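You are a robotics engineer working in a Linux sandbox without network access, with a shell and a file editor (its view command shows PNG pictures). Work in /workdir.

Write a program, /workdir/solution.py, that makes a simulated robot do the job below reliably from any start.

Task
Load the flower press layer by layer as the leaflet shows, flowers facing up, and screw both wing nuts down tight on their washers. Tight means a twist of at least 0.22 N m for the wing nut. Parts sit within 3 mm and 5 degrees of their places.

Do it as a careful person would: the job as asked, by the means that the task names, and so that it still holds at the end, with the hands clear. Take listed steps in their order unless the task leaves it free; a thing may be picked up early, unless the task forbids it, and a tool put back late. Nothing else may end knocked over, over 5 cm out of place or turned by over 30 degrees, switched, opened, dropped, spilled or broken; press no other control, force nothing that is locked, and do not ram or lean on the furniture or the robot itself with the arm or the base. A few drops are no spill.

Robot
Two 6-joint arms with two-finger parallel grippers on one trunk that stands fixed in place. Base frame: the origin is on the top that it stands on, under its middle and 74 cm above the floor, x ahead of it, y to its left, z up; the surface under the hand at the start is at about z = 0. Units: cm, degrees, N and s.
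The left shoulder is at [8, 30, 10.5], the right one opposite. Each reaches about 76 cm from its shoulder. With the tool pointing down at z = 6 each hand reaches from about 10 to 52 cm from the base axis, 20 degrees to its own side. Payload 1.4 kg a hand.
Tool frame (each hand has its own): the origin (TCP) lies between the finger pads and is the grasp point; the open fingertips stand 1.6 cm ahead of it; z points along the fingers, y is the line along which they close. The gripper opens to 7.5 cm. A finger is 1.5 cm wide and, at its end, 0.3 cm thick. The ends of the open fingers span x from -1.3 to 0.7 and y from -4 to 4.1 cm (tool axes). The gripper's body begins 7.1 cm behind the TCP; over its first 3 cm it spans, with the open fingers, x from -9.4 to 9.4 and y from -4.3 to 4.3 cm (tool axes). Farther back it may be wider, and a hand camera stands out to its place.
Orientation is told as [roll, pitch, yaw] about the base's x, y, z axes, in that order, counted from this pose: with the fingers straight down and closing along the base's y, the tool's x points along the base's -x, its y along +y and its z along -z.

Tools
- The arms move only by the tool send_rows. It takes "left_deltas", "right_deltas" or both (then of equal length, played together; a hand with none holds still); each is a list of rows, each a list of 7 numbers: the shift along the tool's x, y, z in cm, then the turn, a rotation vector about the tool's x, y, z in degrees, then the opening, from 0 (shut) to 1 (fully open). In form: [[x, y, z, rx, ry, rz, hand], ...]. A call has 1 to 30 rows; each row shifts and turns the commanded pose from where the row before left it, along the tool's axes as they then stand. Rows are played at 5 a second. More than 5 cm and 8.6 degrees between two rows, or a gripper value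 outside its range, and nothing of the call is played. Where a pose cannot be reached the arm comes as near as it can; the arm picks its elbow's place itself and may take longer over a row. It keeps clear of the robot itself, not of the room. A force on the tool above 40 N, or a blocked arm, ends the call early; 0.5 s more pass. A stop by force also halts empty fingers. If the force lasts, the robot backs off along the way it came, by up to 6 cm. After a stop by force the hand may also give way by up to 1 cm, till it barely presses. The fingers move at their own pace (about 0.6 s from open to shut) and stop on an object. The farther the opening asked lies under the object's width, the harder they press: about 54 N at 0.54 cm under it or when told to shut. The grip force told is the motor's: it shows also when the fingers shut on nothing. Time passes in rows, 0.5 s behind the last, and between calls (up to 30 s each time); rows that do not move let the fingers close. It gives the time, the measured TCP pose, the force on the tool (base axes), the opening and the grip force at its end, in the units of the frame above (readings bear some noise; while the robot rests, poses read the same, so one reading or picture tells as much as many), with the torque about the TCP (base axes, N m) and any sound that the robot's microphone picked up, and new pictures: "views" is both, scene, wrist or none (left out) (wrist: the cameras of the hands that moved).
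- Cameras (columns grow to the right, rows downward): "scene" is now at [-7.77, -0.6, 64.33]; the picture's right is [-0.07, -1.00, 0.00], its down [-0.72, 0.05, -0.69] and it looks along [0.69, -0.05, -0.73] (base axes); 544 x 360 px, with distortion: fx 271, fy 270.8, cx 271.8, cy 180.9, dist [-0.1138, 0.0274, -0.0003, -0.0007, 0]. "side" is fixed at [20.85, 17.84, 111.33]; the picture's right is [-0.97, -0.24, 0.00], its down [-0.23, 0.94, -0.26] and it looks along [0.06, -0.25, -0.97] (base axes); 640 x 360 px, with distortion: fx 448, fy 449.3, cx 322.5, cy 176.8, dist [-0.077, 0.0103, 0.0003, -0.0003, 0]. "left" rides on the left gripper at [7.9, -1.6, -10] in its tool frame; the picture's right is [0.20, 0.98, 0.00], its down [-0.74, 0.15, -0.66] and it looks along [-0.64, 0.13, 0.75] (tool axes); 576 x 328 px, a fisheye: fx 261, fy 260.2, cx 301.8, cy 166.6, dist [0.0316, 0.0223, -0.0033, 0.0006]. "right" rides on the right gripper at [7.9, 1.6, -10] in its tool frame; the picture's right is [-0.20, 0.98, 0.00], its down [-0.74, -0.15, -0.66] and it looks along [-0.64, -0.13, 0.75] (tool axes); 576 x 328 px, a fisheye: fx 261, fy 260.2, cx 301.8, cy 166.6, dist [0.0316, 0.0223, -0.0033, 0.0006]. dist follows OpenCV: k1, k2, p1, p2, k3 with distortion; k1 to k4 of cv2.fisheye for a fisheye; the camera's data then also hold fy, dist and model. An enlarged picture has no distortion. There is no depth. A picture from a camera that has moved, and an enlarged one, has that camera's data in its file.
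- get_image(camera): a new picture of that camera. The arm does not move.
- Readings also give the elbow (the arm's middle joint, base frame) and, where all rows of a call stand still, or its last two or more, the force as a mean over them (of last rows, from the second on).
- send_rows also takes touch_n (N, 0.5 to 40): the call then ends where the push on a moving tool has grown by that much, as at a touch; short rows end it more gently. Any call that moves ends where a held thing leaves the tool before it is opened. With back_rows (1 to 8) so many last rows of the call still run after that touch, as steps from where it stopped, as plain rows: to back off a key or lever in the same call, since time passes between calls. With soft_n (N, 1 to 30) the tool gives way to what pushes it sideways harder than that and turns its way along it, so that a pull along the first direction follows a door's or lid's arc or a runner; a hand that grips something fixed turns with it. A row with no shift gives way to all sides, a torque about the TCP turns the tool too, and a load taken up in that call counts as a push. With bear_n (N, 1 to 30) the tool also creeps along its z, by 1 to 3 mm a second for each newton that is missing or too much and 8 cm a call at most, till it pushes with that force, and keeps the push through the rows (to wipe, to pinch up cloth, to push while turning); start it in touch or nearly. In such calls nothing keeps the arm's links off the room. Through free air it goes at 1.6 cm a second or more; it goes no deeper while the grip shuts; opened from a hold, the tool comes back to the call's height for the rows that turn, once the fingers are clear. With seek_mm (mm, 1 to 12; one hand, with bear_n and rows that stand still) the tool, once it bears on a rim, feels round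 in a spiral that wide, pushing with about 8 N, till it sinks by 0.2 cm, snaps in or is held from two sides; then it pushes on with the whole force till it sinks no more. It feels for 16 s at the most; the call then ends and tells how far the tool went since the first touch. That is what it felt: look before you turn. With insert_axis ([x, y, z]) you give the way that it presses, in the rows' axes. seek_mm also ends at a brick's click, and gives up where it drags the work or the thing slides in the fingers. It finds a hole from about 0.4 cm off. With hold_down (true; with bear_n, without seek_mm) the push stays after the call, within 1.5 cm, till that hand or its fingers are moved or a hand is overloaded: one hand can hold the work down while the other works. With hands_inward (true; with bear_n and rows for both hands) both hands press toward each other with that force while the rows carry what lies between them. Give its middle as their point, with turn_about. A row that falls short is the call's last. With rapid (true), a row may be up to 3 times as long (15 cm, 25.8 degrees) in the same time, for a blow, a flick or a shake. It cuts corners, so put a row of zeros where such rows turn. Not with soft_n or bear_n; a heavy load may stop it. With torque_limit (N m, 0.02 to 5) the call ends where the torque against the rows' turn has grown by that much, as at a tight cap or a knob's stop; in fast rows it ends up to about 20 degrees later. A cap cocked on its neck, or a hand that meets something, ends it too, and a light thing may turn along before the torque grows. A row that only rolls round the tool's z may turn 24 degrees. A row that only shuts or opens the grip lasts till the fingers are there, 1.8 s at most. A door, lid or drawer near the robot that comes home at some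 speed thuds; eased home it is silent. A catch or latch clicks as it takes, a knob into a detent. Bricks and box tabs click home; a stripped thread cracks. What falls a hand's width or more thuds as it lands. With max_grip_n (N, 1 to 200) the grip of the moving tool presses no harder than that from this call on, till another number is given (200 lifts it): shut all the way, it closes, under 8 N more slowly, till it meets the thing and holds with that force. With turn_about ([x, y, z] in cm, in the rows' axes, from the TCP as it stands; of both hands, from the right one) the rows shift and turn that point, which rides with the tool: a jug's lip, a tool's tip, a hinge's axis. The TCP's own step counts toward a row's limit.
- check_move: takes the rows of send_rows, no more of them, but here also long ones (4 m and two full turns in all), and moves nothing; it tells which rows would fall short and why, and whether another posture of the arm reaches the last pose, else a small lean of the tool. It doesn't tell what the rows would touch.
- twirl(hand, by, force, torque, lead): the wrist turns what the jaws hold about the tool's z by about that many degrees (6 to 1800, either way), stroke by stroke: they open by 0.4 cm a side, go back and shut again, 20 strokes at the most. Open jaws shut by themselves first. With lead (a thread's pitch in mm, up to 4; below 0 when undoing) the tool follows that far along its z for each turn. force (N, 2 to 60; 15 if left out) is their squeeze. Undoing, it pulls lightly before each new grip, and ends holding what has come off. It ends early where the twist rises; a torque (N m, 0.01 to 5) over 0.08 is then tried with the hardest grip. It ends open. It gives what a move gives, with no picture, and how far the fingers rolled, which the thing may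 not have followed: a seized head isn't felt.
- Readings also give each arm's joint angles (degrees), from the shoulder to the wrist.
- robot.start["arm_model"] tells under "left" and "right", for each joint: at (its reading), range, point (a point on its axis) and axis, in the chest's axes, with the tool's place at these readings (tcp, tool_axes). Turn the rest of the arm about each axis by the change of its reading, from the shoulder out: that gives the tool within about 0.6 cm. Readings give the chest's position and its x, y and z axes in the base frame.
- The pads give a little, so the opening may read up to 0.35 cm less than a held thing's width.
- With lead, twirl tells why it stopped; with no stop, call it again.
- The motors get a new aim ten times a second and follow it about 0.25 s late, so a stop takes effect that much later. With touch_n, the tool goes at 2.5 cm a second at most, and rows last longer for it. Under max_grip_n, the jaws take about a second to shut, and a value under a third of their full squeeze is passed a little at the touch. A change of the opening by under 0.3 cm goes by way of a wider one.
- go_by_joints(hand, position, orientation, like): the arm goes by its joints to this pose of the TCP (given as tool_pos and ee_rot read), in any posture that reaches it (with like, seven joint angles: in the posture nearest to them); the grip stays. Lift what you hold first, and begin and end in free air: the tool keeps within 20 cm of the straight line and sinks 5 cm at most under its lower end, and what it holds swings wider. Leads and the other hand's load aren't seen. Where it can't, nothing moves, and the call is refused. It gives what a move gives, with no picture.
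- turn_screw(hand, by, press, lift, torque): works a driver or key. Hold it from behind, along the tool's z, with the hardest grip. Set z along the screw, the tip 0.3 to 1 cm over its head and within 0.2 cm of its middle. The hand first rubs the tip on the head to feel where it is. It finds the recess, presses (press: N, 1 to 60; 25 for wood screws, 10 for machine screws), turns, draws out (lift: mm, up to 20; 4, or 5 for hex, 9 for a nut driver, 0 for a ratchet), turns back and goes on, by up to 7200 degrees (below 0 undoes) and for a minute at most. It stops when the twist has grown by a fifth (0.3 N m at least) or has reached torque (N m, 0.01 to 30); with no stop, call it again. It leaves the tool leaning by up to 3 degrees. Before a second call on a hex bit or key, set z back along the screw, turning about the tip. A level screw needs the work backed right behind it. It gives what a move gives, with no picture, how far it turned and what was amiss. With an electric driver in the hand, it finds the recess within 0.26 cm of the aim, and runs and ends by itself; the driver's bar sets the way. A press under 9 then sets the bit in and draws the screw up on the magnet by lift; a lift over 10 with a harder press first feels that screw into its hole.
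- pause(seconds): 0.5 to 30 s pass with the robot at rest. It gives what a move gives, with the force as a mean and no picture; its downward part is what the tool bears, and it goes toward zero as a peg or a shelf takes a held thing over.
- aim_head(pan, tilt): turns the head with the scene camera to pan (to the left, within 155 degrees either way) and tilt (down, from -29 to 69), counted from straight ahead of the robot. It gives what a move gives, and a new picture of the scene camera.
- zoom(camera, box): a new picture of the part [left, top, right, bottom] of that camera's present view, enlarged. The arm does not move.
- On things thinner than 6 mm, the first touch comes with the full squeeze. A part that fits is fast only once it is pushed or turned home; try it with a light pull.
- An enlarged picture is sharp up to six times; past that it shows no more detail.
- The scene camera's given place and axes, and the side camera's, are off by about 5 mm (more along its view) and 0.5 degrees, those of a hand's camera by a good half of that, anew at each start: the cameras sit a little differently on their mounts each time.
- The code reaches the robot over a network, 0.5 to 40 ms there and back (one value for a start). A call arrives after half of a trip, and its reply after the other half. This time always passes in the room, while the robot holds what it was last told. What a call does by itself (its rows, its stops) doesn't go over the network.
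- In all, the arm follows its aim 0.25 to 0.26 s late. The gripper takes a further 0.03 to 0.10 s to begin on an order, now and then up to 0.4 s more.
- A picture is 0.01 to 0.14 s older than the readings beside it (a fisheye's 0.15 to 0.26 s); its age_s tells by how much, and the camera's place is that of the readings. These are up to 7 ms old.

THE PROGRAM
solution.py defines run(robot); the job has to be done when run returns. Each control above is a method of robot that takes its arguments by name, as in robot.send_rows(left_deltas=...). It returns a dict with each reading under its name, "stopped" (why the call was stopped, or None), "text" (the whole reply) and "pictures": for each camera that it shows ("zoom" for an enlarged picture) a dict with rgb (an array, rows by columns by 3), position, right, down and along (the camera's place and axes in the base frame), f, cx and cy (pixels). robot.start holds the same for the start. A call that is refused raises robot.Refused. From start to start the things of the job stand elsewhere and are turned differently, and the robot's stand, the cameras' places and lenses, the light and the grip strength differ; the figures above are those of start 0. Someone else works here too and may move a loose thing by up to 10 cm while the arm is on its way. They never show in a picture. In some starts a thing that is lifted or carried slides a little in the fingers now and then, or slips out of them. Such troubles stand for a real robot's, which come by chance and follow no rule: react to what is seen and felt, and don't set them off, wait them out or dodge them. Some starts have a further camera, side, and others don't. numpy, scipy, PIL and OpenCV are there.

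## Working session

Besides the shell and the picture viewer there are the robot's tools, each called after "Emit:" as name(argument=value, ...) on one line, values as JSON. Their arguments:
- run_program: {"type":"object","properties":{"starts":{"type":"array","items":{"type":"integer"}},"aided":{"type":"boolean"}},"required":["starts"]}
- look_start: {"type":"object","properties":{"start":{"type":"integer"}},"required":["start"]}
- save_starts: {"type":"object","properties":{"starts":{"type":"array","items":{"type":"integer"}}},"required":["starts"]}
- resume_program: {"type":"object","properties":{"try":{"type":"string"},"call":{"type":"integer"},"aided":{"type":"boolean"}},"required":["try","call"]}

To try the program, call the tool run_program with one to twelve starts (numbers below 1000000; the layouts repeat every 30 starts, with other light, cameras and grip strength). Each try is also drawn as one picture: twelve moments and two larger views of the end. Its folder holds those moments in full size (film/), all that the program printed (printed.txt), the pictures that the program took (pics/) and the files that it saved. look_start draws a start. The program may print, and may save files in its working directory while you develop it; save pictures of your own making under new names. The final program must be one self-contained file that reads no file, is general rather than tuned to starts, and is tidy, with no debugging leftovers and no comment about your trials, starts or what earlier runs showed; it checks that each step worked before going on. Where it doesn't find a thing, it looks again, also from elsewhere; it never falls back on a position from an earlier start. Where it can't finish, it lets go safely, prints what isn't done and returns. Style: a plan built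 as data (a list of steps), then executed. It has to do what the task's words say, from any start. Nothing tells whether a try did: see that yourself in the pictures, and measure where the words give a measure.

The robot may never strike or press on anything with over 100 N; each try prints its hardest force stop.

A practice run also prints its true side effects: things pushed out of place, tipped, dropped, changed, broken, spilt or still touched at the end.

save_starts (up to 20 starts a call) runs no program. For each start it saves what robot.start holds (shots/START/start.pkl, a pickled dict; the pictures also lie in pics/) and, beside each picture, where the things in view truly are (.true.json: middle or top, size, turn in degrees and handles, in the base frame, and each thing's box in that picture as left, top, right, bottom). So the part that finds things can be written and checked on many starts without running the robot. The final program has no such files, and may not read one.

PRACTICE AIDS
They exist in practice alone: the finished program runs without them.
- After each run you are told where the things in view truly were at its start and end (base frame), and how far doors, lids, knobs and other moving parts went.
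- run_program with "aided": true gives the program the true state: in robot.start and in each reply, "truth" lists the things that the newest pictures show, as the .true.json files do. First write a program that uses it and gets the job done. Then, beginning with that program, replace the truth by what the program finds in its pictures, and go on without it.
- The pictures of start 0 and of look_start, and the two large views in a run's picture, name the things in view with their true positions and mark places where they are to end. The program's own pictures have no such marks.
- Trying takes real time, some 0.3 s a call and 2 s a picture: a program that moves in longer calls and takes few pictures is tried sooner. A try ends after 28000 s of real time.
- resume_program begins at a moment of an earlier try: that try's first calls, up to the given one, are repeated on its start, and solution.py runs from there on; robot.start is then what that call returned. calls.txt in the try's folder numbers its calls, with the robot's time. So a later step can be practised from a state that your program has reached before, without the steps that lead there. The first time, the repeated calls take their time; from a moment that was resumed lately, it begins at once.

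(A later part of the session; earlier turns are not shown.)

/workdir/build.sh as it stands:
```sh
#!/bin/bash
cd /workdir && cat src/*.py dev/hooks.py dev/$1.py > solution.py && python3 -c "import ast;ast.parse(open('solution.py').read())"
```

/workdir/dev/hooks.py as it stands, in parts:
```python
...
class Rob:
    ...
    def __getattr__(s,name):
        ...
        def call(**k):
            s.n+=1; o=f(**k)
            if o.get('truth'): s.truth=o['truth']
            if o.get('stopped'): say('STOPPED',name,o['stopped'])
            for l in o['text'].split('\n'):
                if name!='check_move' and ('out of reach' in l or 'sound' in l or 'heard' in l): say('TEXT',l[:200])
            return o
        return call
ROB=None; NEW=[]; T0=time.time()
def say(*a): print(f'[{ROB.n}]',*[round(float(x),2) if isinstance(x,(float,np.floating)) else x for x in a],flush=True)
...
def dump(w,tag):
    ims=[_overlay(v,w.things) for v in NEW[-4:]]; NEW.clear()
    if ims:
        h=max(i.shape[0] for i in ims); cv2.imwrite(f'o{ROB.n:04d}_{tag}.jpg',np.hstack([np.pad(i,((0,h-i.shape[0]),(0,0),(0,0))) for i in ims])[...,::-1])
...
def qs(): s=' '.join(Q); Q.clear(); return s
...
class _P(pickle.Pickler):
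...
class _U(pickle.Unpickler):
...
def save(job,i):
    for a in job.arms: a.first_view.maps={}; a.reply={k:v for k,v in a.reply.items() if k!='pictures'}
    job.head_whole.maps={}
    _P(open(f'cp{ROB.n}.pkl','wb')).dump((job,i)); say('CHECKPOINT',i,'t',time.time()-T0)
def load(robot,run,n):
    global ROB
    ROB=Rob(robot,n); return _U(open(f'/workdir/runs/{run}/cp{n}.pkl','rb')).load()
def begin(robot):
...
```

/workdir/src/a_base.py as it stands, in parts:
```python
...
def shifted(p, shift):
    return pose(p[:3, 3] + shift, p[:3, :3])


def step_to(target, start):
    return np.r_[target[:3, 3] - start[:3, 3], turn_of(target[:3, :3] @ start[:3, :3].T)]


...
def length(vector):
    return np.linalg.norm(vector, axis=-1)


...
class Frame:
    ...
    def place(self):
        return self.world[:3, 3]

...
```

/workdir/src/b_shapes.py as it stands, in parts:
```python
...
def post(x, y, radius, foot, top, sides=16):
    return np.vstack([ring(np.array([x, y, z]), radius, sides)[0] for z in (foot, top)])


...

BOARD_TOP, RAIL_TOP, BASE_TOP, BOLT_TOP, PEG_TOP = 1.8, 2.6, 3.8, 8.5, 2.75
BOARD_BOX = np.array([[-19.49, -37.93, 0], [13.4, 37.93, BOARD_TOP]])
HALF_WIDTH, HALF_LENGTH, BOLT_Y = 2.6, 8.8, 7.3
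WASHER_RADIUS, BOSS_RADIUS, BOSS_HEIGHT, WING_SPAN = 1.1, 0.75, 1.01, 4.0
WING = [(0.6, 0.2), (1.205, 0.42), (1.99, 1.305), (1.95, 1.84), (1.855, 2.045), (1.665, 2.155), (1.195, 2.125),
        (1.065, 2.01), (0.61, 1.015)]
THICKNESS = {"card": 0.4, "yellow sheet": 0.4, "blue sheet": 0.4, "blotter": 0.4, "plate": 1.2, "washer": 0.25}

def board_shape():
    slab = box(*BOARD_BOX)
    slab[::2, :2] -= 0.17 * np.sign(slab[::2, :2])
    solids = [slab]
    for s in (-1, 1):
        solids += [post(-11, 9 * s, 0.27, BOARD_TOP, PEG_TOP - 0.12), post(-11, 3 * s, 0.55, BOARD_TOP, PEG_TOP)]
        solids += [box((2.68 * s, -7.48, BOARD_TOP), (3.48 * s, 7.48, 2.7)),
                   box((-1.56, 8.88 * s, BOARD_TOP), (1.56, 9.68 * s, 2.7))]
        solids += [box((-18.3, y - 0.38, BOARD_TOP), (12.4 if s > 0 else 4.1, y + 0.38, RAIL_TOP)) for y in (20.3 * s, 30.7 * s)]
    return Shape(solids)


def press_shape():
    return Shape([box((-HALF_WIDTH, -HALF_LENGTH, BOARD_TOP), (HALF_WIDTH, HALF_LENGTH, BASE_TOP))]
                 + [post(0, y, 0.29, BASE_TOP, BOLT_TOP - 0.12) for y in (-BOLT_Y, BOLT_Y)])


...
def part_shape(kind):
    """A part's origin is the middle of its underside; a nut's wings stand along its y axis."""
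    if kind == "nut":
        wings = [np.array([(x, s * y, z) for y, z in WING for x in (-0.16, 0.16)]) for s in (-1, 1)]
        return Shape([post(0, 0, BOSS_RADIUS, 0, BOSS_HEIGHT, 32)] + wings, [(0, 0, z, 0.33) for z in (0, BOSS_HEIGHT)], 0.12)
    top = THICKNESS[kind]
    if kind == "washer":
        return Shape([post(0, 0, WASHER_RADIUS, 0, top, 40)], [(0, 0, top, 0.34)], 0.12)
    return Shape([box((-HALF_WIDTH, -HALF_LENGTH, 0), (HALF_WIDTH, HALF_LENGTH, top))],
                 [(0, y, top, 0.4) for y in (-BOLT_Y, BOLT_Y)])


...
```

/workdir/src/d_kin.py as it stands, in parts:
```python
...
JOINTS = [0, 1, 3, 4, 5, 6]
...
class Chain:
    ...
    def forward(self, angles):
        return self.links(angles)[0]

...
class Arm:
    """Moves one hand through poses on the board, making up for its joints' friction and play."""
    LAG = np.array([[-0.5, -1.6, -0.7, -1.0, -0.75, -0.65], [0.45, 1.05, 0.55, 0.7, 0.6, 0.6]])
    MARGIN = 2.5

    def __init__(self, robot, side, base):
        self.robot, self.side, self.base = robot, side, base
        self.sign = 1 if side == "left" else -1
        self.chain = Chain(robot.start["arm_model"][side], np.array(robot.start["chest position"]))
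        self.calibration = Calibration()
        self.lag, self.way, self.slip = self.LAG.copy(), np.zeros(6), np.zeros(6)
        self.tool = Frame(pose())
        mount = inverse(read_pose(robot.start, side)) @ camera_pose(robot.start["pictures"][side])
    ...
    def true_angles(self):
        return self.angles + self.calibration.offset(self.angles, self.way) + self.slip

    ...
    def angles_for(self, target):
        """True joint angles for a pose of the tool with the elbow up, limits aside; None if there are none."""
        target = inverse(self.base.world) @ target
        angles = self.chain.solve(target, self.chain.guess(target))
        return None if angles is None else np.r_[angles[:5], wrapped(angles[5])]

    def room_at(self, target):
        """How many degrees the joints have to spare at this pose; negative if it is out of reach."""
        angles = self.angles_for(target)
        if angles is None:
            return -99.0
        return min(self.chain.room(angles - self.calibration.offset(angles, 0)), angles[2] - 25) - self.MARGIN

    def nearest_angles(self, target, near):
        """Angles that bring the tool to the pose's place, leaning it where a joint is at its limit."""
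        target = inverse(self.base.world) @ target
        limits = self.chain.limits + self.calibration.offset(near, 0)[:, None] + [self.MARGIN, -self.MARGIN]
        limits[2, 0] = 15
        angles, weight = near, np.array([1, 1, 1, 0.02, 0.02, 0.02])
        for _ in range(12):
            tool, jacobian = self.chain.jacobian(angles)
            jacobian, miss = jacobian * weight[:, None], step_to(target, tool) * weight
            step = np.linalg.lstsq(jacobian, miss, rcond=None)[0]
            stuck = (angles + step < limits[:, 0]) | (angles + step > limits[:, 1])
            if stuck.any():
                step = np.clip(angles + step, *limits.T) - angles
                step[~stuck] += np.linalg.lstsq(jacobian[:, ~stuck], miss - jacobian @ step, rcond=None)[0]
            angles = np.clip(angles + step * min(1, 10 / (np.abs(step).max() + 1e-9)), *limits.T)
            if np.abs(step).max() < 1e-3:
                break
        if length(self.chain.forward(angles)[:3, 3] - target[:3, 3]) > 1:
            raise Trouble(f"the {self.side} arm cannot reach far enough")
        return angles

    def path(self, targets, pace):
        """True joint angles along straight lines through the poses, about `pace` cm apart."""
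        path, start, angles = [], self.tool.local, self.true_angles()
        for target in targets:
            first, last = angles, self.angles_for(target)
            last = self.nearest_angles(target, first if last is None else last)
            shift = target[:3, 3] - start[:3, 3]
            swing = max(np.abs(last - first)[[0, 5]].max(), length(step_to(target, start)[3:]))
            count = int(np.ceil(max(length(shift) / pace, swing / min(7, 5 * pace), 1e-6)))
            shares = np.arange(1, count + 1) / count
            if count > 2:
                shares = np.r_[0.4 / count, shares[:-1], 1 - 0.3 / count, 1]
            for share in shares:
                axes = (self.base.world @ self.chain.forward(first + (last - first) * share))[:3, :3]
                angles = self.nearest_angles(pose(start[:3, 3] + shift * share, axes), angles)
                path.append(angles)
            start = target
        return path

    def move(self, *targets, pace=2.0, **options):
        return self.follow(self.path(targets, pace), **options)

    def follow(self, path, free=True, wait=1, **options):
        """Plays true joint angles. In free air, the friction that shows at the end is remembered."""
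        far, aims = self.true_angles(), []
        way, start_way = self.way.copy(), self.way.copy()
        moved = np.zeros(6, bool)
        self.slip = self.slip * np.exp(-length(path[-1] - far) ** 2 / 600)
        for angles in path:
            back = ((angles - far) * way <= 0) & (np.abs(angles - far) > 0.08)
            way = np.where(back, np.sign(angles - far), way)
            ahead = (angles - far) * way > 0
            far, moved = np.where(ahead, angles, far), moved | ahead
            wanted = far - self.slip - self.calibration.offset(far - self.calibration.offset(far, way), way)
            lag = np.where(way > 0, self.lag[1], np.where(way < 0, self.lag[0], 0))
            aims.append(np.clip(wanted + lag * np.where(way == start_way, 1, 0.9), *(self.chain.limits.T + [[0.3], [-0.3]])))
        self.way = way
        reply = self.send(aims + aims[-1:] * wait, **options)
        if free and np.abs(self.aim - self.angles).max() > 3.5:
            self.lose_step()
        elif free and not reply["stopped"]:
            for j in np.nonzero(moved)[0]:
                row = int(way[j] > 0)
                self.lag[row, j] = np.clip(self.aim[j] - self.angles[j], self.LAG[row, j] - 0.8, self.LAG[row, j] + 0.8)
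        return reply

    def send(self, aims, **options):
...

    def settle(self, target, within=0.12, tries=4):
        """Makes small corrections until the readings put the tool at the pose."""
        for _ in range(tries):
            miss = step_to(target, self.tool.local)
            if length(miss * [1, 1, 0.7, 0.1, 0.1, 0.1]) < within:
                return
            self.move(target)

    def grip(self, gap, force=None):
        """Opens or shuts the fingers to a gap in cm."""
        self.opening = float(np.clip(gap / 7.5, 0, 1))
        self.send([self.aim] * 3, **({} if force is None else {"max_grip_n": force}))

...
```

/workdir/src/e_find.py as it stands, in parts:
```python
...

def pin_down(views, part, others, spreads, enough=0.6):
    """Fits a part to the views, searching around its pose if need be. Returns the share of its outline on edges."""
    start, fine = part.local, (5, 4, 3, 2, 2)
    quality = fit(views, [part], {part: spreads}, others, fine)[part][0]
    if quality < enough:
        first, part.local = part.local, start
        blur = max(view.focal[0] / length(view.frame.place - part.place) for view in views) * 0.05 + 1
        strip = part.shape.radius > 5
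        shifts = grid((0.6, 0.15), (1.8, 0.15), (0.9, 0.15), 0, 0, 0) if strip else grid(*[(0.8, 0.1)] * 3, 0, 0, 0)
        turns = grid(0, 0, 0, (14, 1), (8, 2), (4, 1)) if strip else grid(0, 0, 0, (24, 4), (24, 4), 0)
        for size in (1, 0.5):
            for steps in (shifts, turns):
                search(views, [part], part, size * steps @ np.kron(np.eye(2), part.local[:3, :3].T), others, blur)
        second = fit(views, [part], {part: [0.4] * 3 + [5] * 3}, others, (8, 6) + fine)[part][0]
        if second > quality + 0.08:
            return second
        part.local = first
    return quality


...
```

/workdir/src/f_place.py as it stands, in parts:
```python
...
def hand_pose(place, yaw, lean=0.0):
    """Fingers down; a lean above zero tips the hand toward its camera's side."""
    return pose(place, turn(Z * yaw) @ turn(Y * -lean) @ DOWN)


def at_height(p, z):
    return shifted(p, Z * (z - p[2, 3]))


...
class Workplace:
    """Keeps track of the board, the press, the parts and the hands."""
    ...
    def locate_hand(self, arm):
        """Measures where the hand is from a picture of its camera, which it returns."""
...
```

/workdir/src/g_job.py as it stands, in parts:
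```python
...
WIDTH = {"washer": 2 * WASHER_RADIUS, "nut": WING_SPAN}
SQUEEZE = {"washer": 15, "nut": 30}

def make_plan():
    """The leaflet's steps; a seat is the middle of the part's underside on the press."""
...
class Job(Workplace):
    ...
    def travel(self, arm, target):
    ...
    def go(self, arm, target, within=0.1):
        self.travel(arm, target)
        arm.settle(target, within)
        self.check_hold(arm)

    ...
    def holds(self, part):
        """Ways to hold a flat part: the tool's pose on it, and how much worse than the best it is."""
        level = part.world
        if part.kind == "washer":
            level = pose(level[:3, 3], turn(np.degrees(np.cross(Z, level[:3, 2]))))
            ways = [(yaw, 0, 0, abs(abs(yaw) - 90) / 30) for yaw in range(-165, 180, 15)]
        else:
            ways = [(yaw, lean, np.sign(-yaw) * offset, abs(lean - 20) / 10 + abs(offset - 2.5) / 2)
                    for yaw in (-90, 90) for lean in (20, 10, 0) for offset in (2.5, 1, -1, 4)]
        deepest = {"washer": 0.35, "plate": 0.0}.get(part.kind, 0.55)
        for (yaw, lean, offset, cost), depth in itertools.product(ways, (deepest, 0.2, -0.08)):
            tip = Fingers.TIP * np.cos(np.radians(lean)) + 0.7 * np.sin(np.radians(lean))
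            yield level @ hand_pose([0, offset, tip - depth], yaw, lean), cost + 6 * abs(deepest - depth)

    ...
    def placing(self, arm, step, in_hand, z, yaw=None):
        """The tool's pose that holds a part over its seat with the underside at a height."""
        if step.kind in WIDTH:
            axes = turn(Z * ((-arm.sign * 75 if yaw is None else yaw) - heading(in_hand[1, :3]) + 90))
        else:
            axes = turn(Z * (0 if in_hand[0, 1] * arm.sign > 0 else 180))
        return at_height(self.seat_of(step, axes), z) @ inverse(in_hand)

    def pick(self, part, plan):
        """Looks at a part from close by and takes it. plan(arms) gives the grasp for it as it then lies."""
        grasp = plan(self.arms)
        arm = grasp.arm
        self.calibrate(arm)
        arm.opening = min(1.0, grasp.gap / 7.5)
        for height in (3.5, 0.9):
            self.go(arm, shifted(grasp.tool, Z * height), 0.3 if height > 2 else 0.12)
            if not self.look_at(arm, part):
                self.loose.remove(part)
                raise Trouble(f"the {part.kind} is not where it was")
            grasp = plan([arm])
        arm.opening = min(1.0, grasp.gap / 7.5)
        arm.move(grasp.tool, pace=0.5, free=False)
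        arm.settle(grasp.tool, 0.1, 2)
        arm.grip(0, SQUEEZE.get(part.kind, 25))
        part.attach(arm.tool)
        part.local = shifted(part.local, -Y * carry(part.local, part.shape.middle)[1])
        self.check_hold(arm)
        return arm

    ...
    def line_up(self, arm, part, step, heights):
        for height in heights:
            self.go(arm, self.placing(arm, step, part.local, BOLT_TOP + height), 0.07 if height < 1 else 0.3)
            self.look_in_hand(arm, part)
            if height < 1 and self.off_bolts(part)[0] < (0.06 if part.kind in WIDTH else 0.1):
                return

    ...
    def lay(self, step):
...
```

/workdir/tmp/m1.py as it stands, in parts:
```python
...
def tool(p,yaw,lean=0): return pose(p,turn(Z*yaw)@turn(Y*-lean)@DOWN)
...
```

```bash
cd /workdir && cat > dev/e8.py <<'E'
def run(robot):
    job,i=load(robot,'011_start5',307); arm=job.arms[0]; rng=np.random.default_rng(0)
    home=hand_pose([0,7.3,10],45); job.go(arm,home); LOG=[]; print(arm.room_at(home),arm.angles,arm.lag)
    def step(d,wait=1):
        r=arm.send([arm.aim+d]*(1+wait)); LOG.append((arm.aim.copy(),arm.angles.copy(),np.array(r['left_joint angles'])[JOINTS])); return arm.angles
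    width=np.array([1.0,2.6,1.25,1.7,1.35,1.25])
    for sgn in (-1,1,-1,1):
        step(sgn*width*0.7)
        for k in range(9): step(sgn*np.full(6,0.1)*width)
    for k in range(3): step(np.zeros(6))
    for sgn in (-1,1,-1,1): step(sgn*width*1.15); step(np.zeros(6))
    pickle.dump(LOG,open('log.pkl','wb'))
    a0,q0,r0=LOG[0]
    for a,q,r in LOG: print(np.round(a-a0,2),np.round(q-q0,2),np.round(r-r0,1),np.round(a-q,2))
E
./build.sh e8
```

```text
(no output)
```

Emit:
resume_program(try="011_start5", call=307)

```text
start 5: the program ran to its end; ended at 430 s after 57 calls; force stops 0; side effects: none; picture: runs/013_start5/film.png
truly, at the start (base frame, cm): press card middle [30.7, 22.5, 2.8], turned -90.0 degrees; yellow flower sheet middle [38.9, -28.5, 2.8], turned -90.0 degrees; white blotter middle [38.9, 22.5, 2.8], turned -90.0 degrees; press card middle [22.5, -28.5, 2.8], turned -90.0 degrees; blue flower sheet middle [22.5, 22.5, 2.8], turned -90.0 degrees; white blotter middle [47.1, 22.5, 2.8], turned -90.0 degrees; press plate middle [30.7, -28.5, 3.2], turned -90.0 degrees; press washer middle [26.5, 0.0, 2.9], turned -90.0 degrees; press washer middle [26.5, -6.0, 2.9], turned -90.0 degrees; wing nut middle [22.9, 6.4, 2.9], turned 24.0 degrees; wing nut middle [21.0, -8.1, 2.9], turned -61.0 degrees; flower press leaflet middle [63.0, 27.0, 13.3], turned -90.0 degrees; yellow painting shirt middle [62.1, -18.9, 3.8], its own corners (two of the hem, then the upper outer ends) [[64.4, -15.9, 0.5], [63.4, -21.7, 0.5], [65.3, -28.4, 0.5], [57.8, -13.9, 0.5]], the middle of its top edge [61.7, -22.4, 6.4], 18% lying open; washing basket middle [62.7, -20.0, 3.0], turned -90.0 degrees; press base middle [37.5, -3.0, 5.1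], turned -90.0 degrees; drawing board middle [34.5, -3.0, 1.5], turned -90.0 degrees
truly, at the end (base frame, cm): press card middle [37.4, -3.0, 4.0], turned -90.0 degrees; yellow flower sheet middle [37.4, -3.1, 4.4], turned -90.0 degrees; white blotter middle [37.5, -3.0, 4.8], turned -90.0 degrees; press card middle [37.5, -3.1, 5.2], turned -90.0 degrees; blue flower sheet middle [37.3, -2.9, 5.6], turned -90.0 degrees; white blotter middle [37.5, -2.9, 5.9], turned -90.0 degrees; press plate middle [37.3, -3.0, 6.7], turned -90.0 degrees; press washer middle [26.5, 0.0, 2.9], turned -90.0 degrees; press washer middle [26.5, -6.0, 2.9], turned -90.0 degrees; wing nut middle [22.9, 6.4, 2.9], turned 24.0 degrees; wing nut middle [21.0, -8.1, 2.9], turned -61.0 degrees; press base middle [37.4, -3.0, 5.1], turned -90.0 degrees; drawing board middle [34.5, -3.0, 1.5], turned -90.0 degrees; washing basket middle [62.7, -49.0, 3.0], turned -90.0 degrees; blue painting shirt middle [63.3, -50.1, 3.8], its own corners (two of the hem, then the upper outer ends) [[61.0, -53.1, 0.5], [62.0, -47.3, 0.5], [60.1, -40.6, 0.5], [67.6, -55.1, 0.5]], the middle of its top edge [63.7, -46.6, 6.4], 17% lying open; flower press leaflet middle [63.0, 27.0, 13.3], turned -90.0 degrees
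18 -0.08]
[0.1  0.26 0.12 0.17 0.13 0.12] [-0.05 -0.83 -1.36 -0.72 -0.21  0.01] [-0.1 -0.8 -1.4 -0.7 -0.2  0.1] [-0.03  0.86  0.35  0.78  0.29  0.08]
[0.2  0.52 0.25 0.34 0.27 0.25] [-0.1  -0.73 -1.43 -0.54 -0.28 -0.02] [-0.1 -0.8 -1.3 -0.6 -0.3  0.1] [0.12 1.02 0.54 0.77 0.49 0.24]
[0.3  0.78 0.38 0.51 0.4  0.38] [-0.05 -0.76 -1.33 -0.52 -0.16  0.02] [ 0.  -0.8 -1.3 -0.5 -0.1  0.1] [0.17 1.31 0.57 0.91 0.5  0.32]
[0.4  1.04 0.5  0.68 0.54 0.5 ] [-0.02 -0.72 -1.   -0.38 -0.16  0.06] [ 0.  -0.7 -1.  -0.4 -0.2  0.1] [0.24 1.52 0.37 0.95 0.64 0.4 ]
[0.5  1.3  0.62 0.85 0.67 0.62] [ 0.06 -0.32 -0.89 -0.12  0.08  0.13] [ 0.  -0.3 -0.9 -0.1  0.1  0.2] [0.26 1.39 0.39 0.85 0.53 0.46]
[0.6  1.56 0.75 1.02 0.81 0.75] [ 0.08 -0.01 -0.34  0.15  0.08  0.27] [ 0.1  0.  -0.4  0.2  0.1  0.3] [ 0.34  1.34 -0.04  0.76  0.67  0.44]
[0.7  1.82 0.88 1.19 0.94 0.88] [ 0.26  0.26 -0.38  0.3   0.16  0.45] [ 0.2  0.3 -0.4  0.3  0.2  0.5] [0.26 1.33 0.12 0.77 0.72 0.39]
[0.7  1.82 0.88 1.19 0.94 0.88] [ 0.25  0.22 -0.27  0.23  0.16  0.45] [ 0.2  0.3 -0.4  0.3  0.2  0.5] [0.27 1.37 0.01 0.84 0.72 0.39]
[0.7  1.82 0.88 1.19 0.94 0.88] [ 0.26  0.23 -0.29  0.24  0.16  0.46] [ 0.3  0.3 -0.4  0.3  0.2  0.5] [0.25 1.36 0.03 0.83 0.72 0.38]
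[0.7  1.82 0.88 1.19 0.94 0.88] [ 0.27  0.21 -0.23  0.21  0.16  0.47] [ 0.3  0.3 -0.4  0.3  0.2  0.5] [ 0.25  1.38 -0.03  0.87  0.72  0.37]
[-0.45 -1.17 -0.56 -0.77 -0.61 -0.56] [-0.09  0.11 -0.42  0.1   0.09  0.4 ] [-0.1  0.1 -0.5  0.2  0.1  0.4] [-0.54 -1.51 -1.28 -0.98 -0.76 -1.  ]
[-0.45 -1.17 -0.56 -0.77 -0.61 -0.56] [-0.11  0.09 -0.42  0.03  0.08  0.38] [-0.1  0.1 -0.6  0.2  0.   0.4] [-0.53 -1.49 -1.27 -0.91 -0.74 -0.98]
[0.7  1.82 0.88 1.19 0.94 0.88] [ 0.26  0.29 -0.23  0.32  0.2   0.46] [ 0.3  0.4 -0.4  0.5  0.2  0.5] [ 0.25  1.3  -0.02  0.75  0.69  0.38]
[0.7  1.82 0.88 1.19 0.94 0.88] [ 0.27  0.27 -0.18  0.29  0.2   0.47] [ 0.3  0.4 -0.4  0.5  0.2  0.5] [ 0.25  1.32 -0.08  0.79  0.69  0.37]
[-0.45 -1.17 -0.56 -0.77 -0.61 -0.56] [-0.09  0.05 -0.52 -0.45  0.07  0.39] [-0.1  0.1 -0.6 -0.4  0.   0.4] [-0.54 -1.45 -1.17 -0.43 -0.74 -0.98]
[-0.45 -1.17 -0.56 -0.77 -0.61 -0.56] [-0.1   0.07 -0.58 -0.41  0.07  0.38] [-0.1  0.1 -0.6 -0.4  0.   0.4] [-0.53 -1.48 -1.12 -0.47 -0.74 -0.97]
[0.7  1.82 0.88 1.19 0.94 0.88] [ 0.28  0.51 -0.34  0.29  0.31  0.46] [ 0.3  0.5 -0.5  0.4  0.3  0.5] [0.24 1.08 0.08 0.78 0.57 0.38]
[0.7  1.82 0.88 1.19 0.94 0.88] [ 0.28  0.48 -0.28  0.26  0.31  0.47] [ 0.3  0.6 -0.5  0.4  0.3  0.5] [0.24 1.11 0.02 0.82 0.57 0.37]
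```

```bash
cd /workdir && cut -c1-170 runs/013_start5/printed.txt | head -36
```

```text
9.471130642019574 [34.51 30.13 70.78 76.5  90.25 79.89] [[-0.3  -1.2  -1.5  -0.53 -0.65 -0.86]
 [ 0.32  1.55  0.04  1.19  0.84  0.83]]
[0. 0. 0. 0. 0. 0.] [0. 0. 0. 0. 0. 0.] [0. 0. 0. 0. 0. 0.] [-0.18 -0.23 -1.13 -0.11 -0.06 -0.03]
[-0.1  -0.26 -0.12 -0.17 -0.14 -0.12] [-0.05 -0.11 -0.4  -0.1  -0.01 -0.06] [-0.1 -0.1 -0.5  0.   0.   0. ] [-0.23 -0.38 -0.86 -0.19 -0.18 -0.1 ]
[-0.2  -0.52 -0.25 -0.34 -0.27 -0.25] [-0.1  -0.07 -0.53 -0.01 -0.02 -0.11] [-0.1 -0.1 -0.6  0.   0.   0. ] [-0.28 -0.68 -0.85 -0.45 -0.32 -0.18]
[-0.3  -0.78 -0.38 -0.51 -0.41 -0.38] [-0.15 -0.11 -0.57 -0.02 -0.03 -0.06] [-0.2 -0.1 -0.6  0.  -0.1  0. ] [-0.33 -0.9  -0.94 -0.6  -0.44 -0.35]
[-0.4  -1.04 -0.5  -0.68 -0.54 -0.5 ] [-0.23 -0.18 -0.51 -0.1  -0.15 -0.14] [-0.2 -0.1 -0.6  0.  -0.1 -0.1] [-0.35 -1.09 -1.13 -0.7  -0.45 -0.4 ]
[-0.5  -1.3  -0.62 -0.85 -0.68 -0.62] [-0.24 -0.17 -0.89 -0.13 -0.13 -0.15] [-0.2 -0.1 -1.   0.  -0.1 -0.1] [-0.44 -1.36 -0.87 -0.83 -0.61 -0.51]
[-0.6  -1.56 -0.75 -1.02 -0.81 -0.75] [-0.32 -0.22 -0.88 -0.17 -0.24 -0.12] [-0.3 -0.2 -1.   0.  -0.3 -0.1] [-0.46 -1.57 -1.   -0.96 -0.63 -0.66]
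[-0.7  -1.82 -0.88 -1.19 -0.95 -0.88] [-0.35 -0.25 -0.96 -0.27 -0.28 -0.15] [-0.4 -0.2 -1.1 -0.2 -0.3 -0.1] [-0.53 -1.8  -1.05 -1.04 -0.73 -0.76]
[-0.8  -2.08 -1.   -1.36 -1.08 -1.  ] [-0.52 -0.96 -1.06 -0.75 -0.43 -0.33] [-0.5 -0.9 -1.2 -0.7 -0.5 -0.2] [-0.46 -1.35 -1.07 -0.73 -0.71 -0.7 ]
[-0.9  -2.34 -1.12 -1.53 -1.22 -1.12] [-0.55 -1.06 -1.03 -1.07 -0.51 -0.35] [-0.6 -1.  -1.2 -1.  -0.5 -0.3] [-0.53 -1.51 -1.23 -0.57 -0.77 -0.8 ]
[-0.2  -0.52 -0.25 -0.34 -0.27 -0.25] [-0.29 -0.98 -0.98 -1.02 -0.45 -0.2 ] [-0.3 -0.9 -1.1 -0.9 -0.4 -0.2] [-0.09  0.23 -0.41  0.56  0.12 -0.09]
[-0.1  -0.26 -0.12 -0.17 -0.14 -0.12] [-0.23 -0.94 -1.   -1.02 -0.46 -0.24] [-0.2 -0.9 -1.1 -1.  -0.4 -0.2] [-0.05  0.45 -0.26  0.74  0.26  0.08]
[-0. -0.  0. -0. -0.  0.] [-0.2  -0.91 -1.03 -0.94 -0.44 -0.21] [-0.2 -0.9 -1.1 -0.9 -0.4 -0.1] [ 0.02  0.67 -0.11  0.82  0.38  0.17]
[0.1  0.26 0.12 0.17 0.13 0.12] [-0.17 -0.93 -0.98 -0.67 -0.38 -0.18] [-0.2 -0.9 -1.1 -0.7 -0.4 -0.1] [ 0.09  0.96 -0.03  0.72  0.45  0.27]
[0.2  0.52 0.25 0.34 0.27 0.25] [-0.15 -0.94 -0.92 -0.72 -0.38 -0.16] [-0.1 -0.9 -1.  -0.6 -0.4 -0.1] [0.17 1.23 0.03 0.95 0.59 0.38]
[0.3  0.78 0.38 0.51 0.4  0.38] [-0.1  -0.88 -0.88 -0.44 -0.2  -0.12] [-0.1 -0.9 -1.  -0.4 -0.2 -0.1] [0.22 1.43 0.13 0.83 0.55 0.46]
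[0.4  1.04 0.5  0.68 0.54 0.5 ] [-0.05 -0.93 -0.76 -0.53 -0.1  -0.08] [-0.1 -0.8 -1.  -0.4 -0.1  0. ] [0.27 1.73 0.13 1.1  0.58 0.55]
[0.5  1.3  0.62 0.85 0.67 0.62] [ 0.21 -0.34 -0.86 -0.15  0.18  0.17] [ 0.2 -0.3 -1.   0.   0.2  0.2] [0.11 1.41 0.35 0.88 0.43 0.42]
[0.6  1.56 0.75 1.02 0.81 0.75] [ 0.19 -0.13 -0.86  0.05  0.15  0.16] [ 0.2 -0.2 -0.8  0.   0.2  0.2] [0.23 1.46 0.47 0.86 0.6  0.56]
[0.7  1.82 0.88 1.19 0.94 0.88] [ 0.23  0.36 -0.69  0.36  0.43  0.3 ] [ 0.2  0.4 -0.7  0.4  0.4  0.3] [0.29 1.23 0.43 0.71 0.45 0.54]
[0. 0. 0. 0. 0. 0.] [-0.04  0.34 -0.87  0.39  0.29  0.14] [ 0.   0.3 -0.8  0.3  0.3  0.2] [-0.15 -0.57 -0.26 -0.5  -0.35 -0.18]
[-0.1  -0.26 -0.12 -0.17 -0.14 -0.12] [-0.1   0.22 -0.74  0.08  0.24  0.17] [-0.1  0.2 -0.8  0.1  0.3  0.3] [-0.18 -0.71 -0.51 -0.36 -0.44 -0.33]
[-0.2  -0.52 -0.25 -0.34 -0.27 -0.25] [-0.14  0.24 -0.82  0.13  0.24  0.13] [-0.1  0.2 -0.8  0.1  0.3  0.2] [-0.24 -0.99 -0.57 -0.59 -0.57 -0.42]
[-0.3  -0.78 -0.38 -0.51 -0.41 -0.38] [-0.15  0.16 -0.76 -0.16  0.29  0.21] [-0.2  0.2 -0.8 -0.1  0.3  0.2] [-0.33 -1.17 -0.75 -0.47 -0.76 -0.62]
[-0.4  -1.04 -0.5  -0.68 -0.54 -0.5 ] [-0.17  0.19 -0.85 -0.1   0.28  0.09] [-0.2  0.2 -0.9 -0.1  0.3  0.2] [-0.41 -1.46 -0.79 -0.7  -0.88 -0.63]
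[-0.5  -1.3  -0.62 -0.85 -0.68 -0.62] [-0.21  0.13 -0.82 -0.23  0.05  0.07] [-0.2  0.1 -0.9 -0.2  0.1  0.2] [-0.48 -1.66 -0.94 -0.74 -0.78 -0.73]
[-0.6  -1.56 -0.75 -1.02 -0.81 -0.75] [-0.24 -0.32 -0.9  -0.31  0.04  0.03] [-0.2 -0.3 -0.9 -0.3  0.1  0.2] [-0.54 -1.47 -0.98 -0.83 -0.91 -0.81]
[-0.7  -1.82 -0.88 -1.19 -0.95 -0.88] [-0.35 -0.39 -1.35 -0.44 -0.28  0.04] [-0.3 -0.3 -1.5 -0.3 -0.3  0.1] [-0.53 -1.66 -0.66 -0.87 -0.72 -0.95]
[-0.8  -2.08 -1.   -1.36 -1.08 -1.  ] [-0.4  -0.89 -1.58 -0.72 -0.37 -0.02] [-0.4 -0.9 -1.5 -0.8 -0.4  0. ] [-0.58 -1.42 -0.56 -0.76 -0.77 -1.01]
[-0.9  -2.34 -1.12 -1.53 -1.22 -1.12] [-0.42 -0.97 -1.49 -0.82 -0.39 -0.04] [-0.4 -0.9 -1.6 -0.8 -0.4  0. ] [-0.66 -1.6  -0.77 -0.82 -0.89 -1.12]
[-0.2  -0.52 -0.25 -0.34 -0.27 -0.25] [-0.17 -0.86 -1.45 -0.8  -0.25 -0.  ] [-0.2 -0.9 -1.5 -0.8 -0.3  0.1] [-0.21  0.11  0.07  0.34 -0.08 -0.28]
[-0.1  -0.26 -0.12 -0.17 -0.14 -0.12] [-0.25 -0.89 -1.37 -0.83 -0.34  0.03] [-0.3 -0.9 -1.5 -0.8 -0.3  0. ] [-0.03  0.39  0.11  0.55  0.15 -0.19]
[-0. -0.  0. -0. -0.  0.] [-0.12 -0.9  -1.31 -0.89 -0.24  0.05] [-0.1 -0.8 -1.4 -0.8 -0.3  0.1] [-0.06  0.67  0.18  0.77  0.18 -0.08]
[0.1  0.26 0.12 0.17 0.13 0.12] [-0.05 -0.83 -1.36 -0.72 -0.21  0.01] [-0.1 -0.8 -1.4 -0.7 -0.2  0.1] [-0.03  0.86  0.35  0.78  0.29  0.08]
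```

```bash
cd /workdir && cat > dev/e8.py <<'E'
def run(robot):
    job,i=load(robot,'011_start5',307); arm=job.arms[0]; rng=np.random.default_rng(0)
    home=hand_pose([0,7.3,10.5],45); job.go(arm,home); job.locate_hand(arm); qs()
    goal=arm.angles_for(home); up=arm.angles_for(shifted(home,Z))-goal; print('up',up)
    for name,back,n in (('diag3',up*1.0+[0.8,0,0,0,1.2,1.2],3),('diag1',up*1.0+[0.8,0,0,0,1.2,1.2],1),('diag6',up*1.5+[0.8,0,0,0,1.2,1.2],6),('vert3',up*1.2,3)):
        print(name); R=[]
        for k in range(7):
            off=np.r_[rng.normal(0,0.15,2),0]; tgt=shifted(home,off); goal=arm.angles_for(tgt)
            arm.follow([goal+back],wait=1,free=False) if name!='vert3' else arm.follow([goal+back],wait=1)
            arm.follow([goal+back*(1-s) for s in np.arange(1,n+1)/n])
            e=step_to(arm.tool.local,tgt); d=arm.true_angles()-goal; job.locate_hand(arm); v=step_to(arm.tool.local,tgt); qs()
            print(e[:3],v[:3],d,arm.aim-arm.angles)
E
./build.sh e8
```

```text
(no output)
```

Emit:
resume_program(try="011_start5", call=307)

```text
start 5: the program ran to its end; ended at 457 s after 91 calls; force stops 0; side effects: none; picture: runs/014_start5/film.png
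truly, at the start (base frame, cm): press card middle [30.7, 22.5, 2.8], turned -90.0 degrees; yellow flower sheet middle [38.9, -28.5, 2.8], turned -90.0 degrees; white blotter middle [38.9, 22.5, 2.8], turned -90.0 degrees; press card middle [22.5, -28.5, 2.8], turned -90.0 degrees; blue flower sheet middle [22.5, 22.5, 2.8], turned -90.0 degrees; white blotter middle [47.1, 22.5, 2.8], turned -90.0 degrees; press plate middle [30.7, -28.5, 3.2], turned -90.0 degrees; press washer middle [26.5, 0.0, 2.9], turned -90.0 degrees; press washer middle [26.5, -6.0, 2.9], turned -90.0 degrees; wing nut middle [22.9, 6.4, 2.9], turned 24.0 degrees; wing nut middle [21.0, -8.1, 2.9], turned -61.0 degrees; flower press leaflet middle [63.0, 27.0, 13.3], turned -90.0 degrees; yellow painting shirt middle [62.1, -18.9, 3.8], its own corners (two of the hem, then the upper outer ends) [[64.4, -15.9, 0.5], [63.4, -21.7, 0.5], [65.3, -28.4, 0.5], [57.8, -13.9, 0.5]], the middle of its top edge [61.7, -22.4, 6.4], 18% lying open; washing basket middle [62.7, -20.0, 3.0], turned -90.0 degrees; press base middle [37.5, -3.0, 5.1], turned -90.0 degrees; drawing board middle [34.5, -3.0, 1.5], turned -90.0 degrees
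truly, at the end (base frame, cm): press card middle [37.4, -3.0, 4.0], turned -90.0 degrees; yellow flower sheet middle [37.4, -3.1, 4.4], turned -90.0 degrees; white blotter middle [37.5, -3.0, 4.8], turned -90.0 degrees; press card middle [37.5, -3.1, 5.2], turned -90.0 degrees; blue flower sheet middle [37.3, -2.9, 5.6], turned -90.0 degrees; white blotter middle [37.5, -2.9, 5.9], turned -90.0 degrees; press plate middle [37.3, -3.0, 6.7], turned -90.0 degrees; press washer middle [26.5, 0.0, 2.9], turned -90.0 degrees; press washer middle [26.5, -6.0, 2.9], turned -90.0 degrees; wing nut middle [22.9, 6.4, 2.9], turned 24.0 degrees; wing nut middle [21.0, -8.1, 2.9], turned -61.0 degrees; press base middle [37.4, -3.0, 5.1], turned -90.0 degrees; drawing board middle [34.5, -3.0, 1.5], turned -90.0 degrees; washing basket middle [62.7, -49.0, 3.0], turned -90.0 degrees; blue painting shirt middle [63.3, -50.1, 3.8], its own corners (two of the hem, then the upper outer ends) [[61.0, -53.1, 0.5], [62.0, -47.3, 0.5], [60.1, -40.6, 0.5], [67.6, -55.1, 0.5]], the middle of its top edge [63.7, -46.6, 6.4], 17% lying open; flower press leaflet middle [63.0, 27.0, 13.3], turned -90.0 degrees
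 -0.1   0.14] [-0.44 -1.36  0.36 -0.82 -0.78 -1.13]
diag1
[-0.05  0.    0.12] [-0.09  0.1   0.2 ] [ 0.11 -0.18 -0.03  0.12  0.18  0.03] [-0.5   1.38  0.34 -0.85 -0.89 -1.04]
[-0.05 -0.03  0.02] [-0.05 -0.03  0.05] [ 0.13  0.05 -0.16  0.24  0.19  0.39] [-0.59  1.34  0.45 -1.01 -0.99 -1.33]
[-0.02  0.04  0.07] [-0.06  0.01 -0.08] [ 0.02  0.12 -0.36  0.4   0.1  -0.12] [-0.55 -1.34  0.74 -1.3  -1.   -1.08]
[-0.03  0.03 -0.02] [ 0.    0.04 -0.04] [-0.05 -0.31  0.54 -0.38 -0.07  0.06] [-0.44 -1.03  0.14 -0.78 -0.82 -1.03]
[-0.04  0.04 -0.06] [-0.02  0.08  0.04] [ 0.04 -0.17  0.39 -0.19  0.13  0.24] [-0.44  1.55 -0.26 -0.51 -0.87 -1.17]
[ 0.04 -0.04  0.01] [-0.02 -0.07 -0.08] [ 0.13  0.47 -0.82  0.64  0.29  0.23] [-0.53 -1.39  0.55 -1.11 -1.09 -1.3 ]
[ 0.07 -0.02  0.26] [0.13 0.   0.28] [-0.07  0.02 -0.61  0.39 -0.09 -0.03] [-0.4  -1.38  1.06 -1.38 -0.9  -1.14]
diag6
[-0.04 -0.07 -0.23] [ 0.04 -0.13 -0.23] [ 0.14  0.34 -0.02  0.03  0.09  0.22] [-0.5  -1.58  0.96 -1.27 -0.9  -1.24]
[-0.04 -0.05  0.  ] [-0.11 -0.   -0.1 ] [ 0.07 -0.13  0.21 -0.18 -0.05  0.01] [-0.52 -1.44  0.65 -0.96 -0.76 -1.12]
[ 0.02 -0.07 -0.12] [ 0.05 -0.11 -0.09] [ 0.16  0.34 -0.3   0.12  0.22  0.01] [-0.63 -1.62  0.84 -0.98 -0.91 -1.02]
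[-0.07 -0.    0.02] [-0.05 -0.02  0.05] [ 0.09  0.08 -0.19  0.38  0.12  0.47] [-0.66 -1.53  0.91 -1.27 -0.94 -1.4 ]
[-0.    0.07 -0.17] [ 0.01  0.08 -0.19] [-0.08  0.25  0.    0.09 -0.   -0.06] [-0.51 -1.62  0.79 -1.23 -0.85 -1.2 ]
[-0.03 -0.04 -0.1 ] [-0.04 -0.09 -0.08] [ 0.12  0.14 -0.02  0.05  0.14  0.16] [-0.59 -1.59  0.7  -1.15 -0.91 -1.24]
[ 0.11 -0.07  0.32] [ 0.1  -0.06  0.33] [ 0.01 -0.14 -0.52  0.18  0.02  0.13] [-0.53 -1.43  1.11 -1.21 -0.84 -1.25]
vert3
[-0.02  0.12 -0.26] [-0.05  0.12 -0.29] [-0.14  0.32  0.09  0.06 -0.04 -0.37] [ 0.36 -1.6   0.87 -1.14  0.64 -0.87]
[-0.06 -0.08 -0.14] [-0.06 -0.05 -0.15] [ 0.1  -0.06  0.43 -0.39 -0.09  0.03] [-0.5  -1.38  0.35 -0.63 -0.67  0.79]
[ 0.03  0.13 -0.07] [ 0.05  0.12 -0.07] [-0.17  0.42 -0.48  0.49 -0.03 -0.47] [-0.37 -1.64  0.73 -1.04  0.69 -0.92]
[-0.07 -0.07  0.03] [-0.09 -0.12 -0.01] [ 0.12  0.28 -0.48  0.53 -0.02  0.29] [ 0.31 -1.73  1.09 -1.46 -0.65 -1.12]
[ 0.04 -0.    0.13] [0.04 0.03 0.23] [ 0.01 -0.13 -0.12  0.02  0.09 -0.02] [ 0.32 -1.6   1.09 -1.33  0.54  0.67]
[-0.05  0.01 -0.14] [-0.06 -0.   -0.21] [ 0.02  0.04  0.27 -0.17 -0.02 -0.16] [-0.4  -1.64  0.7  -1.03 -0.61 -0.85]
[-0.04 -0.1   0.27] [-0.06 -0.09  0.39] [ 0.23 -0.2  -0.35  0.29  0.23  0.33] [ 0.32 -0.82  0.95 -1.22  0.6   0.53]
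```

```bash
cd /workdir && cut -c1-170 runs/014_start5/printed.txt | head -10
```

```text
up [-0.    0.31 -2.78  2.47 -0.    0.  ]
diag3
[ 0.08 -0.02  0.29] [ 0.01 -0.03  0.26] [-0.01  0.02 -0.71  0.45  0.05 -0.05] [-0.46 -1.19  0.72 -0.93 -0.74 -0.82]
[-0.04 -0.05  0.15] [-0.03 -0.01  0.15] [ 0.17 -0.04 -0.33  0.38  0.23  0.52] [-0.58 -1.03  0.96 -1.22 -0.89 -1.26]
[ 0.01  0.03 -0.31] [-0.04  0.09 -0.34] [-0.08  0.23  0.37 -0.29 -0.09  0.03] [-0.44 -1.25  0.49 -0.8  -0.71 -1.17]
[-0.08 -0.02  0.18] [-0.01 -0.06  0.34] [ 0.12 -0.13 -0.23  0.32  0.11  0.04] [-0.52 -1.    0.66 -1.05 -0.75 -1.09]
[ 0.01  0.01 -0.17] [-0.05  0.08 -0.3 ] [ 0.07  0.03  0.31 -0.23  0.25  0.38] [-0.54 -0.93  0.29 -0.72 -0.93 -1.36]
[ 0.   -0.01 -0.03] [ 0.   -0.07 -0.07] [ 0.07  0.28 -0.38  0.3   0.15 -0.12] [-0.55 -1.2   0.61 -0.93 -0.98 -1.1 ]
[-0.04  0.03 -0.18] [-0.06 -0.   -0.12] [-0.05  0.18  0.16 -0.01 -0.1   0.14] [-0.44 -1.36  0.36 -0.82 -0.78 -1.13]
diag1
```

```bash
cd /workdir && python3 - <<'E'
import re
def sub(f,a,b,n=1):
    s=open(f).read(); assert s.count(a)>=1,(f,a); open(f,'w').write(s.replace(a,b) if n==0 else s.replace(a,b,n))
sub('src/b_shapes.py','"washer": 0.25}','"washer": 0.3}')
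sub('src/b_shapes.py','3.8, 8.5, 2.75','3.8, 8.5, 2.7')
sub('src/b_shapes.py','post(-11, 9 * s, 0.27, BOARD_TOP, PEG_TOP - 0.12)','post(-11, 9 * s, 0.27, BOARD_TOP, PEG_TOP - 0.07)')
sub('src/b_shapes.py','[(0, 0, top, 0.34)]','[(0, 0, top, 0.35)]')
sub('src/b_shapes.py','= 1.1, 0.75, 1.01, 4.0','= 1.095, 0.75, 1.01, 4.0')
sub('src/d_kin.py','''                self.lag[row, j] = np.clip(self.aim[j] - self.angles[j], self.LAG[row, j] - 0.8, self.LAG[row, j] + 0.8)''',
'''                mean = (self.lag[row, j] + self.aim[j] - self.angles[j]) / 2
                self.lag[row, j] = np.clip(mean, self.LAG[row, j] - 0.8, self.LAG[row, j] + 0.8)''')
sub('src/d_kin.py','''    def nearest_angles(self, target, near):
        """Angles that bring the tool to the pose's place, leaning it where a joint is at its limit."""
''','''    def nearest_angles(self, target, near=None):
        """Angles that bring the tool to the pose's place, leaning it where a joint is at its limit."""
        if near is None and (near := self.angles_for(target)) is None:
            near = self.true_angles()
''')
sub('src/d_kin.py','''            first, last = angles, self.angles_for(target)
            last = self.nearest_angles(target, first if last is None else last)
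''','''            first, last = angles, self.nearest_angles(target)
''')
s=open('src/d_kin.py').read()
a=s.index('    def settle('); b=s.index('    def grip(')
s=s[:a]+'''    def approach(self, target, within):
        """Comes down on a pose until the readings put the tool there. Joints stick in short moves, so each takes a run-up."""
        for _ in range(5):
            goal = self.nearest_angles(target)
            rise = self.nearest_angles(shifted(target, Z), goal) - goal
            back = 1.5 * rise + np.where(rise < -0.05, -1, 1) * self.RUN_UP
            self.follow([goal + back * share for share in (1, 1, 1, 0.5, 0)])
            miss = step_to(self.base.world @ self.chain.forward(goal), self.tool.local)
            if length(miss * [1, 1, 0.3, 0.05, 0.05, 0.1]) < within or not self.in_step:
                return

'''+s[b:]
s=s.replace("    MARGIN = 2.5\n","    RUN_UP = np.array([0.8, 0.7, 0.7, 0.7, 1.2, 1.2])\n    MARGIN = 2.5\n")
open('src/d_kin.py','w').write(s)
sub('src/g_job.py','''        self.travel(arm, target)
        arm.settle(target, within)
''','''        if length(step_to(target, arm.tool.local) * [1, 1, 0.5, 0.1, 0.1, 0.1]) > 1:
            self.travel(arm, shifted(target, 1.5 * Z))
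        arm.approach(target, within)
''')
sub('src/g_job.py','''        arm.settle(grasp.tool, 0.1, 2)
''','''        if abs(arm.tool.place[2] - grasp.tool[2, 3]) > 0.15:
            arm.move(grasp.tool, free=False)
''')
sub('src/g_job.py','-arm.sign * 75 if','arm.sign * 45 if')
sub('src/g_job.py','(yaw, 0, 0, abs(abs(yaw) - 90) / 30) for','(yaw, 0, 0, 0) for')
sub('src/g_job.py','SQUEEZE = {"washer": 15, "nut": 30}','SQUEEZE = {"washer": 30, "nut": 30}')
sub('src/g_job.py','0.07 if height < 1 else 0.3','0.08 if height < 1 else 0.4')
sub('src/g_job.py','0.3 if height > 2 else 0.12','0.6 if height > 2 else 0.15')
sub('src/e_find.py','enough=0.6','enough=0.72')
# hooks: record looks, refresh shapes
sub('dev/hooks.py',"            if o.get('truth'): s.truth=o['truth']\n","            if o.get('truth'): s.truth=o['truth']\n            if name in('get_image','zoom'): PICS.append(o['pictures'])\n")
sub('dev/hooks.py',"ROB=None; NEW=[];","ROB=None; PICS=[]; NEW=[];")
sub('dev/hooks.py',"    ROB=Rob(robot,n); return _U(open(f'/workdir/runs/{run}/cp{n}.pkl','rb')).load()",
"""    ROB=Rob(robot,n); job,i=_U(open(f'/workdir/runs/{run}/cp{n}.pkl','rb')).load()
    for p in job.loose+job.fitted: p.shape=part_shape(p.kind)
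    job.board.shape=board_shape(); job.press.shape=press_shape()
    return job,i""")
s=open('dev/hooks.py').read()
s+='''import io
class _L(_P):
    def persistent_id(s,o):
        if isinstance(o,np.ndarray) and o.size>100000: return 'big'
        return _P.persistent_id(s,o)
_la=Workplace.look_at
def _rec(s,arm,part,*a):
    f=io.BytesIO(); _L(f).dump((s,arm,part,a)); PICS.clear(); r=_la(s,arm,part,*a)
    if ROB.truth and getattr(s,'c',None) is not None:
        pics=[{k:{**v,'rgb':cv2.imencode('.jpg',v['rgb'],[cv2.IMWRITE_JPEG_QUALITY,97])[1]} for k,v in p.items()} for p in PICS]
        pickle.dump((f.getvalue(),pics,ROB.truth),open(f'look{ROB.n:04d}.pkl','wb'))
    return r
Workplace.look_at=_rec
'''
open('dev/hooks.py','w').write(s)
E
cat > dev/e9.py <<'E'
def run(robot):
    job,i=load(robot,'011_start5',307)
    for p in job.loose:
        if p.kind=='washer': p.local=at_height(p.local,PEG_TOP)
    for i in (7,8):
        job.lay(make_plan()[i]); save(job,i+1)
E
./build.sh e9; cat > show.sh <<'E'
#!/bin/bash
d=$(ls -d /workdir/runs/$1* | head -1); sed -E 's/ +/ /g; s/look //; s/True //; s/\[ /[/g' $d/printed.txt | cut -c1-${2:-190}
E
chmod +x show.sh
```

```text
(no output)
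```

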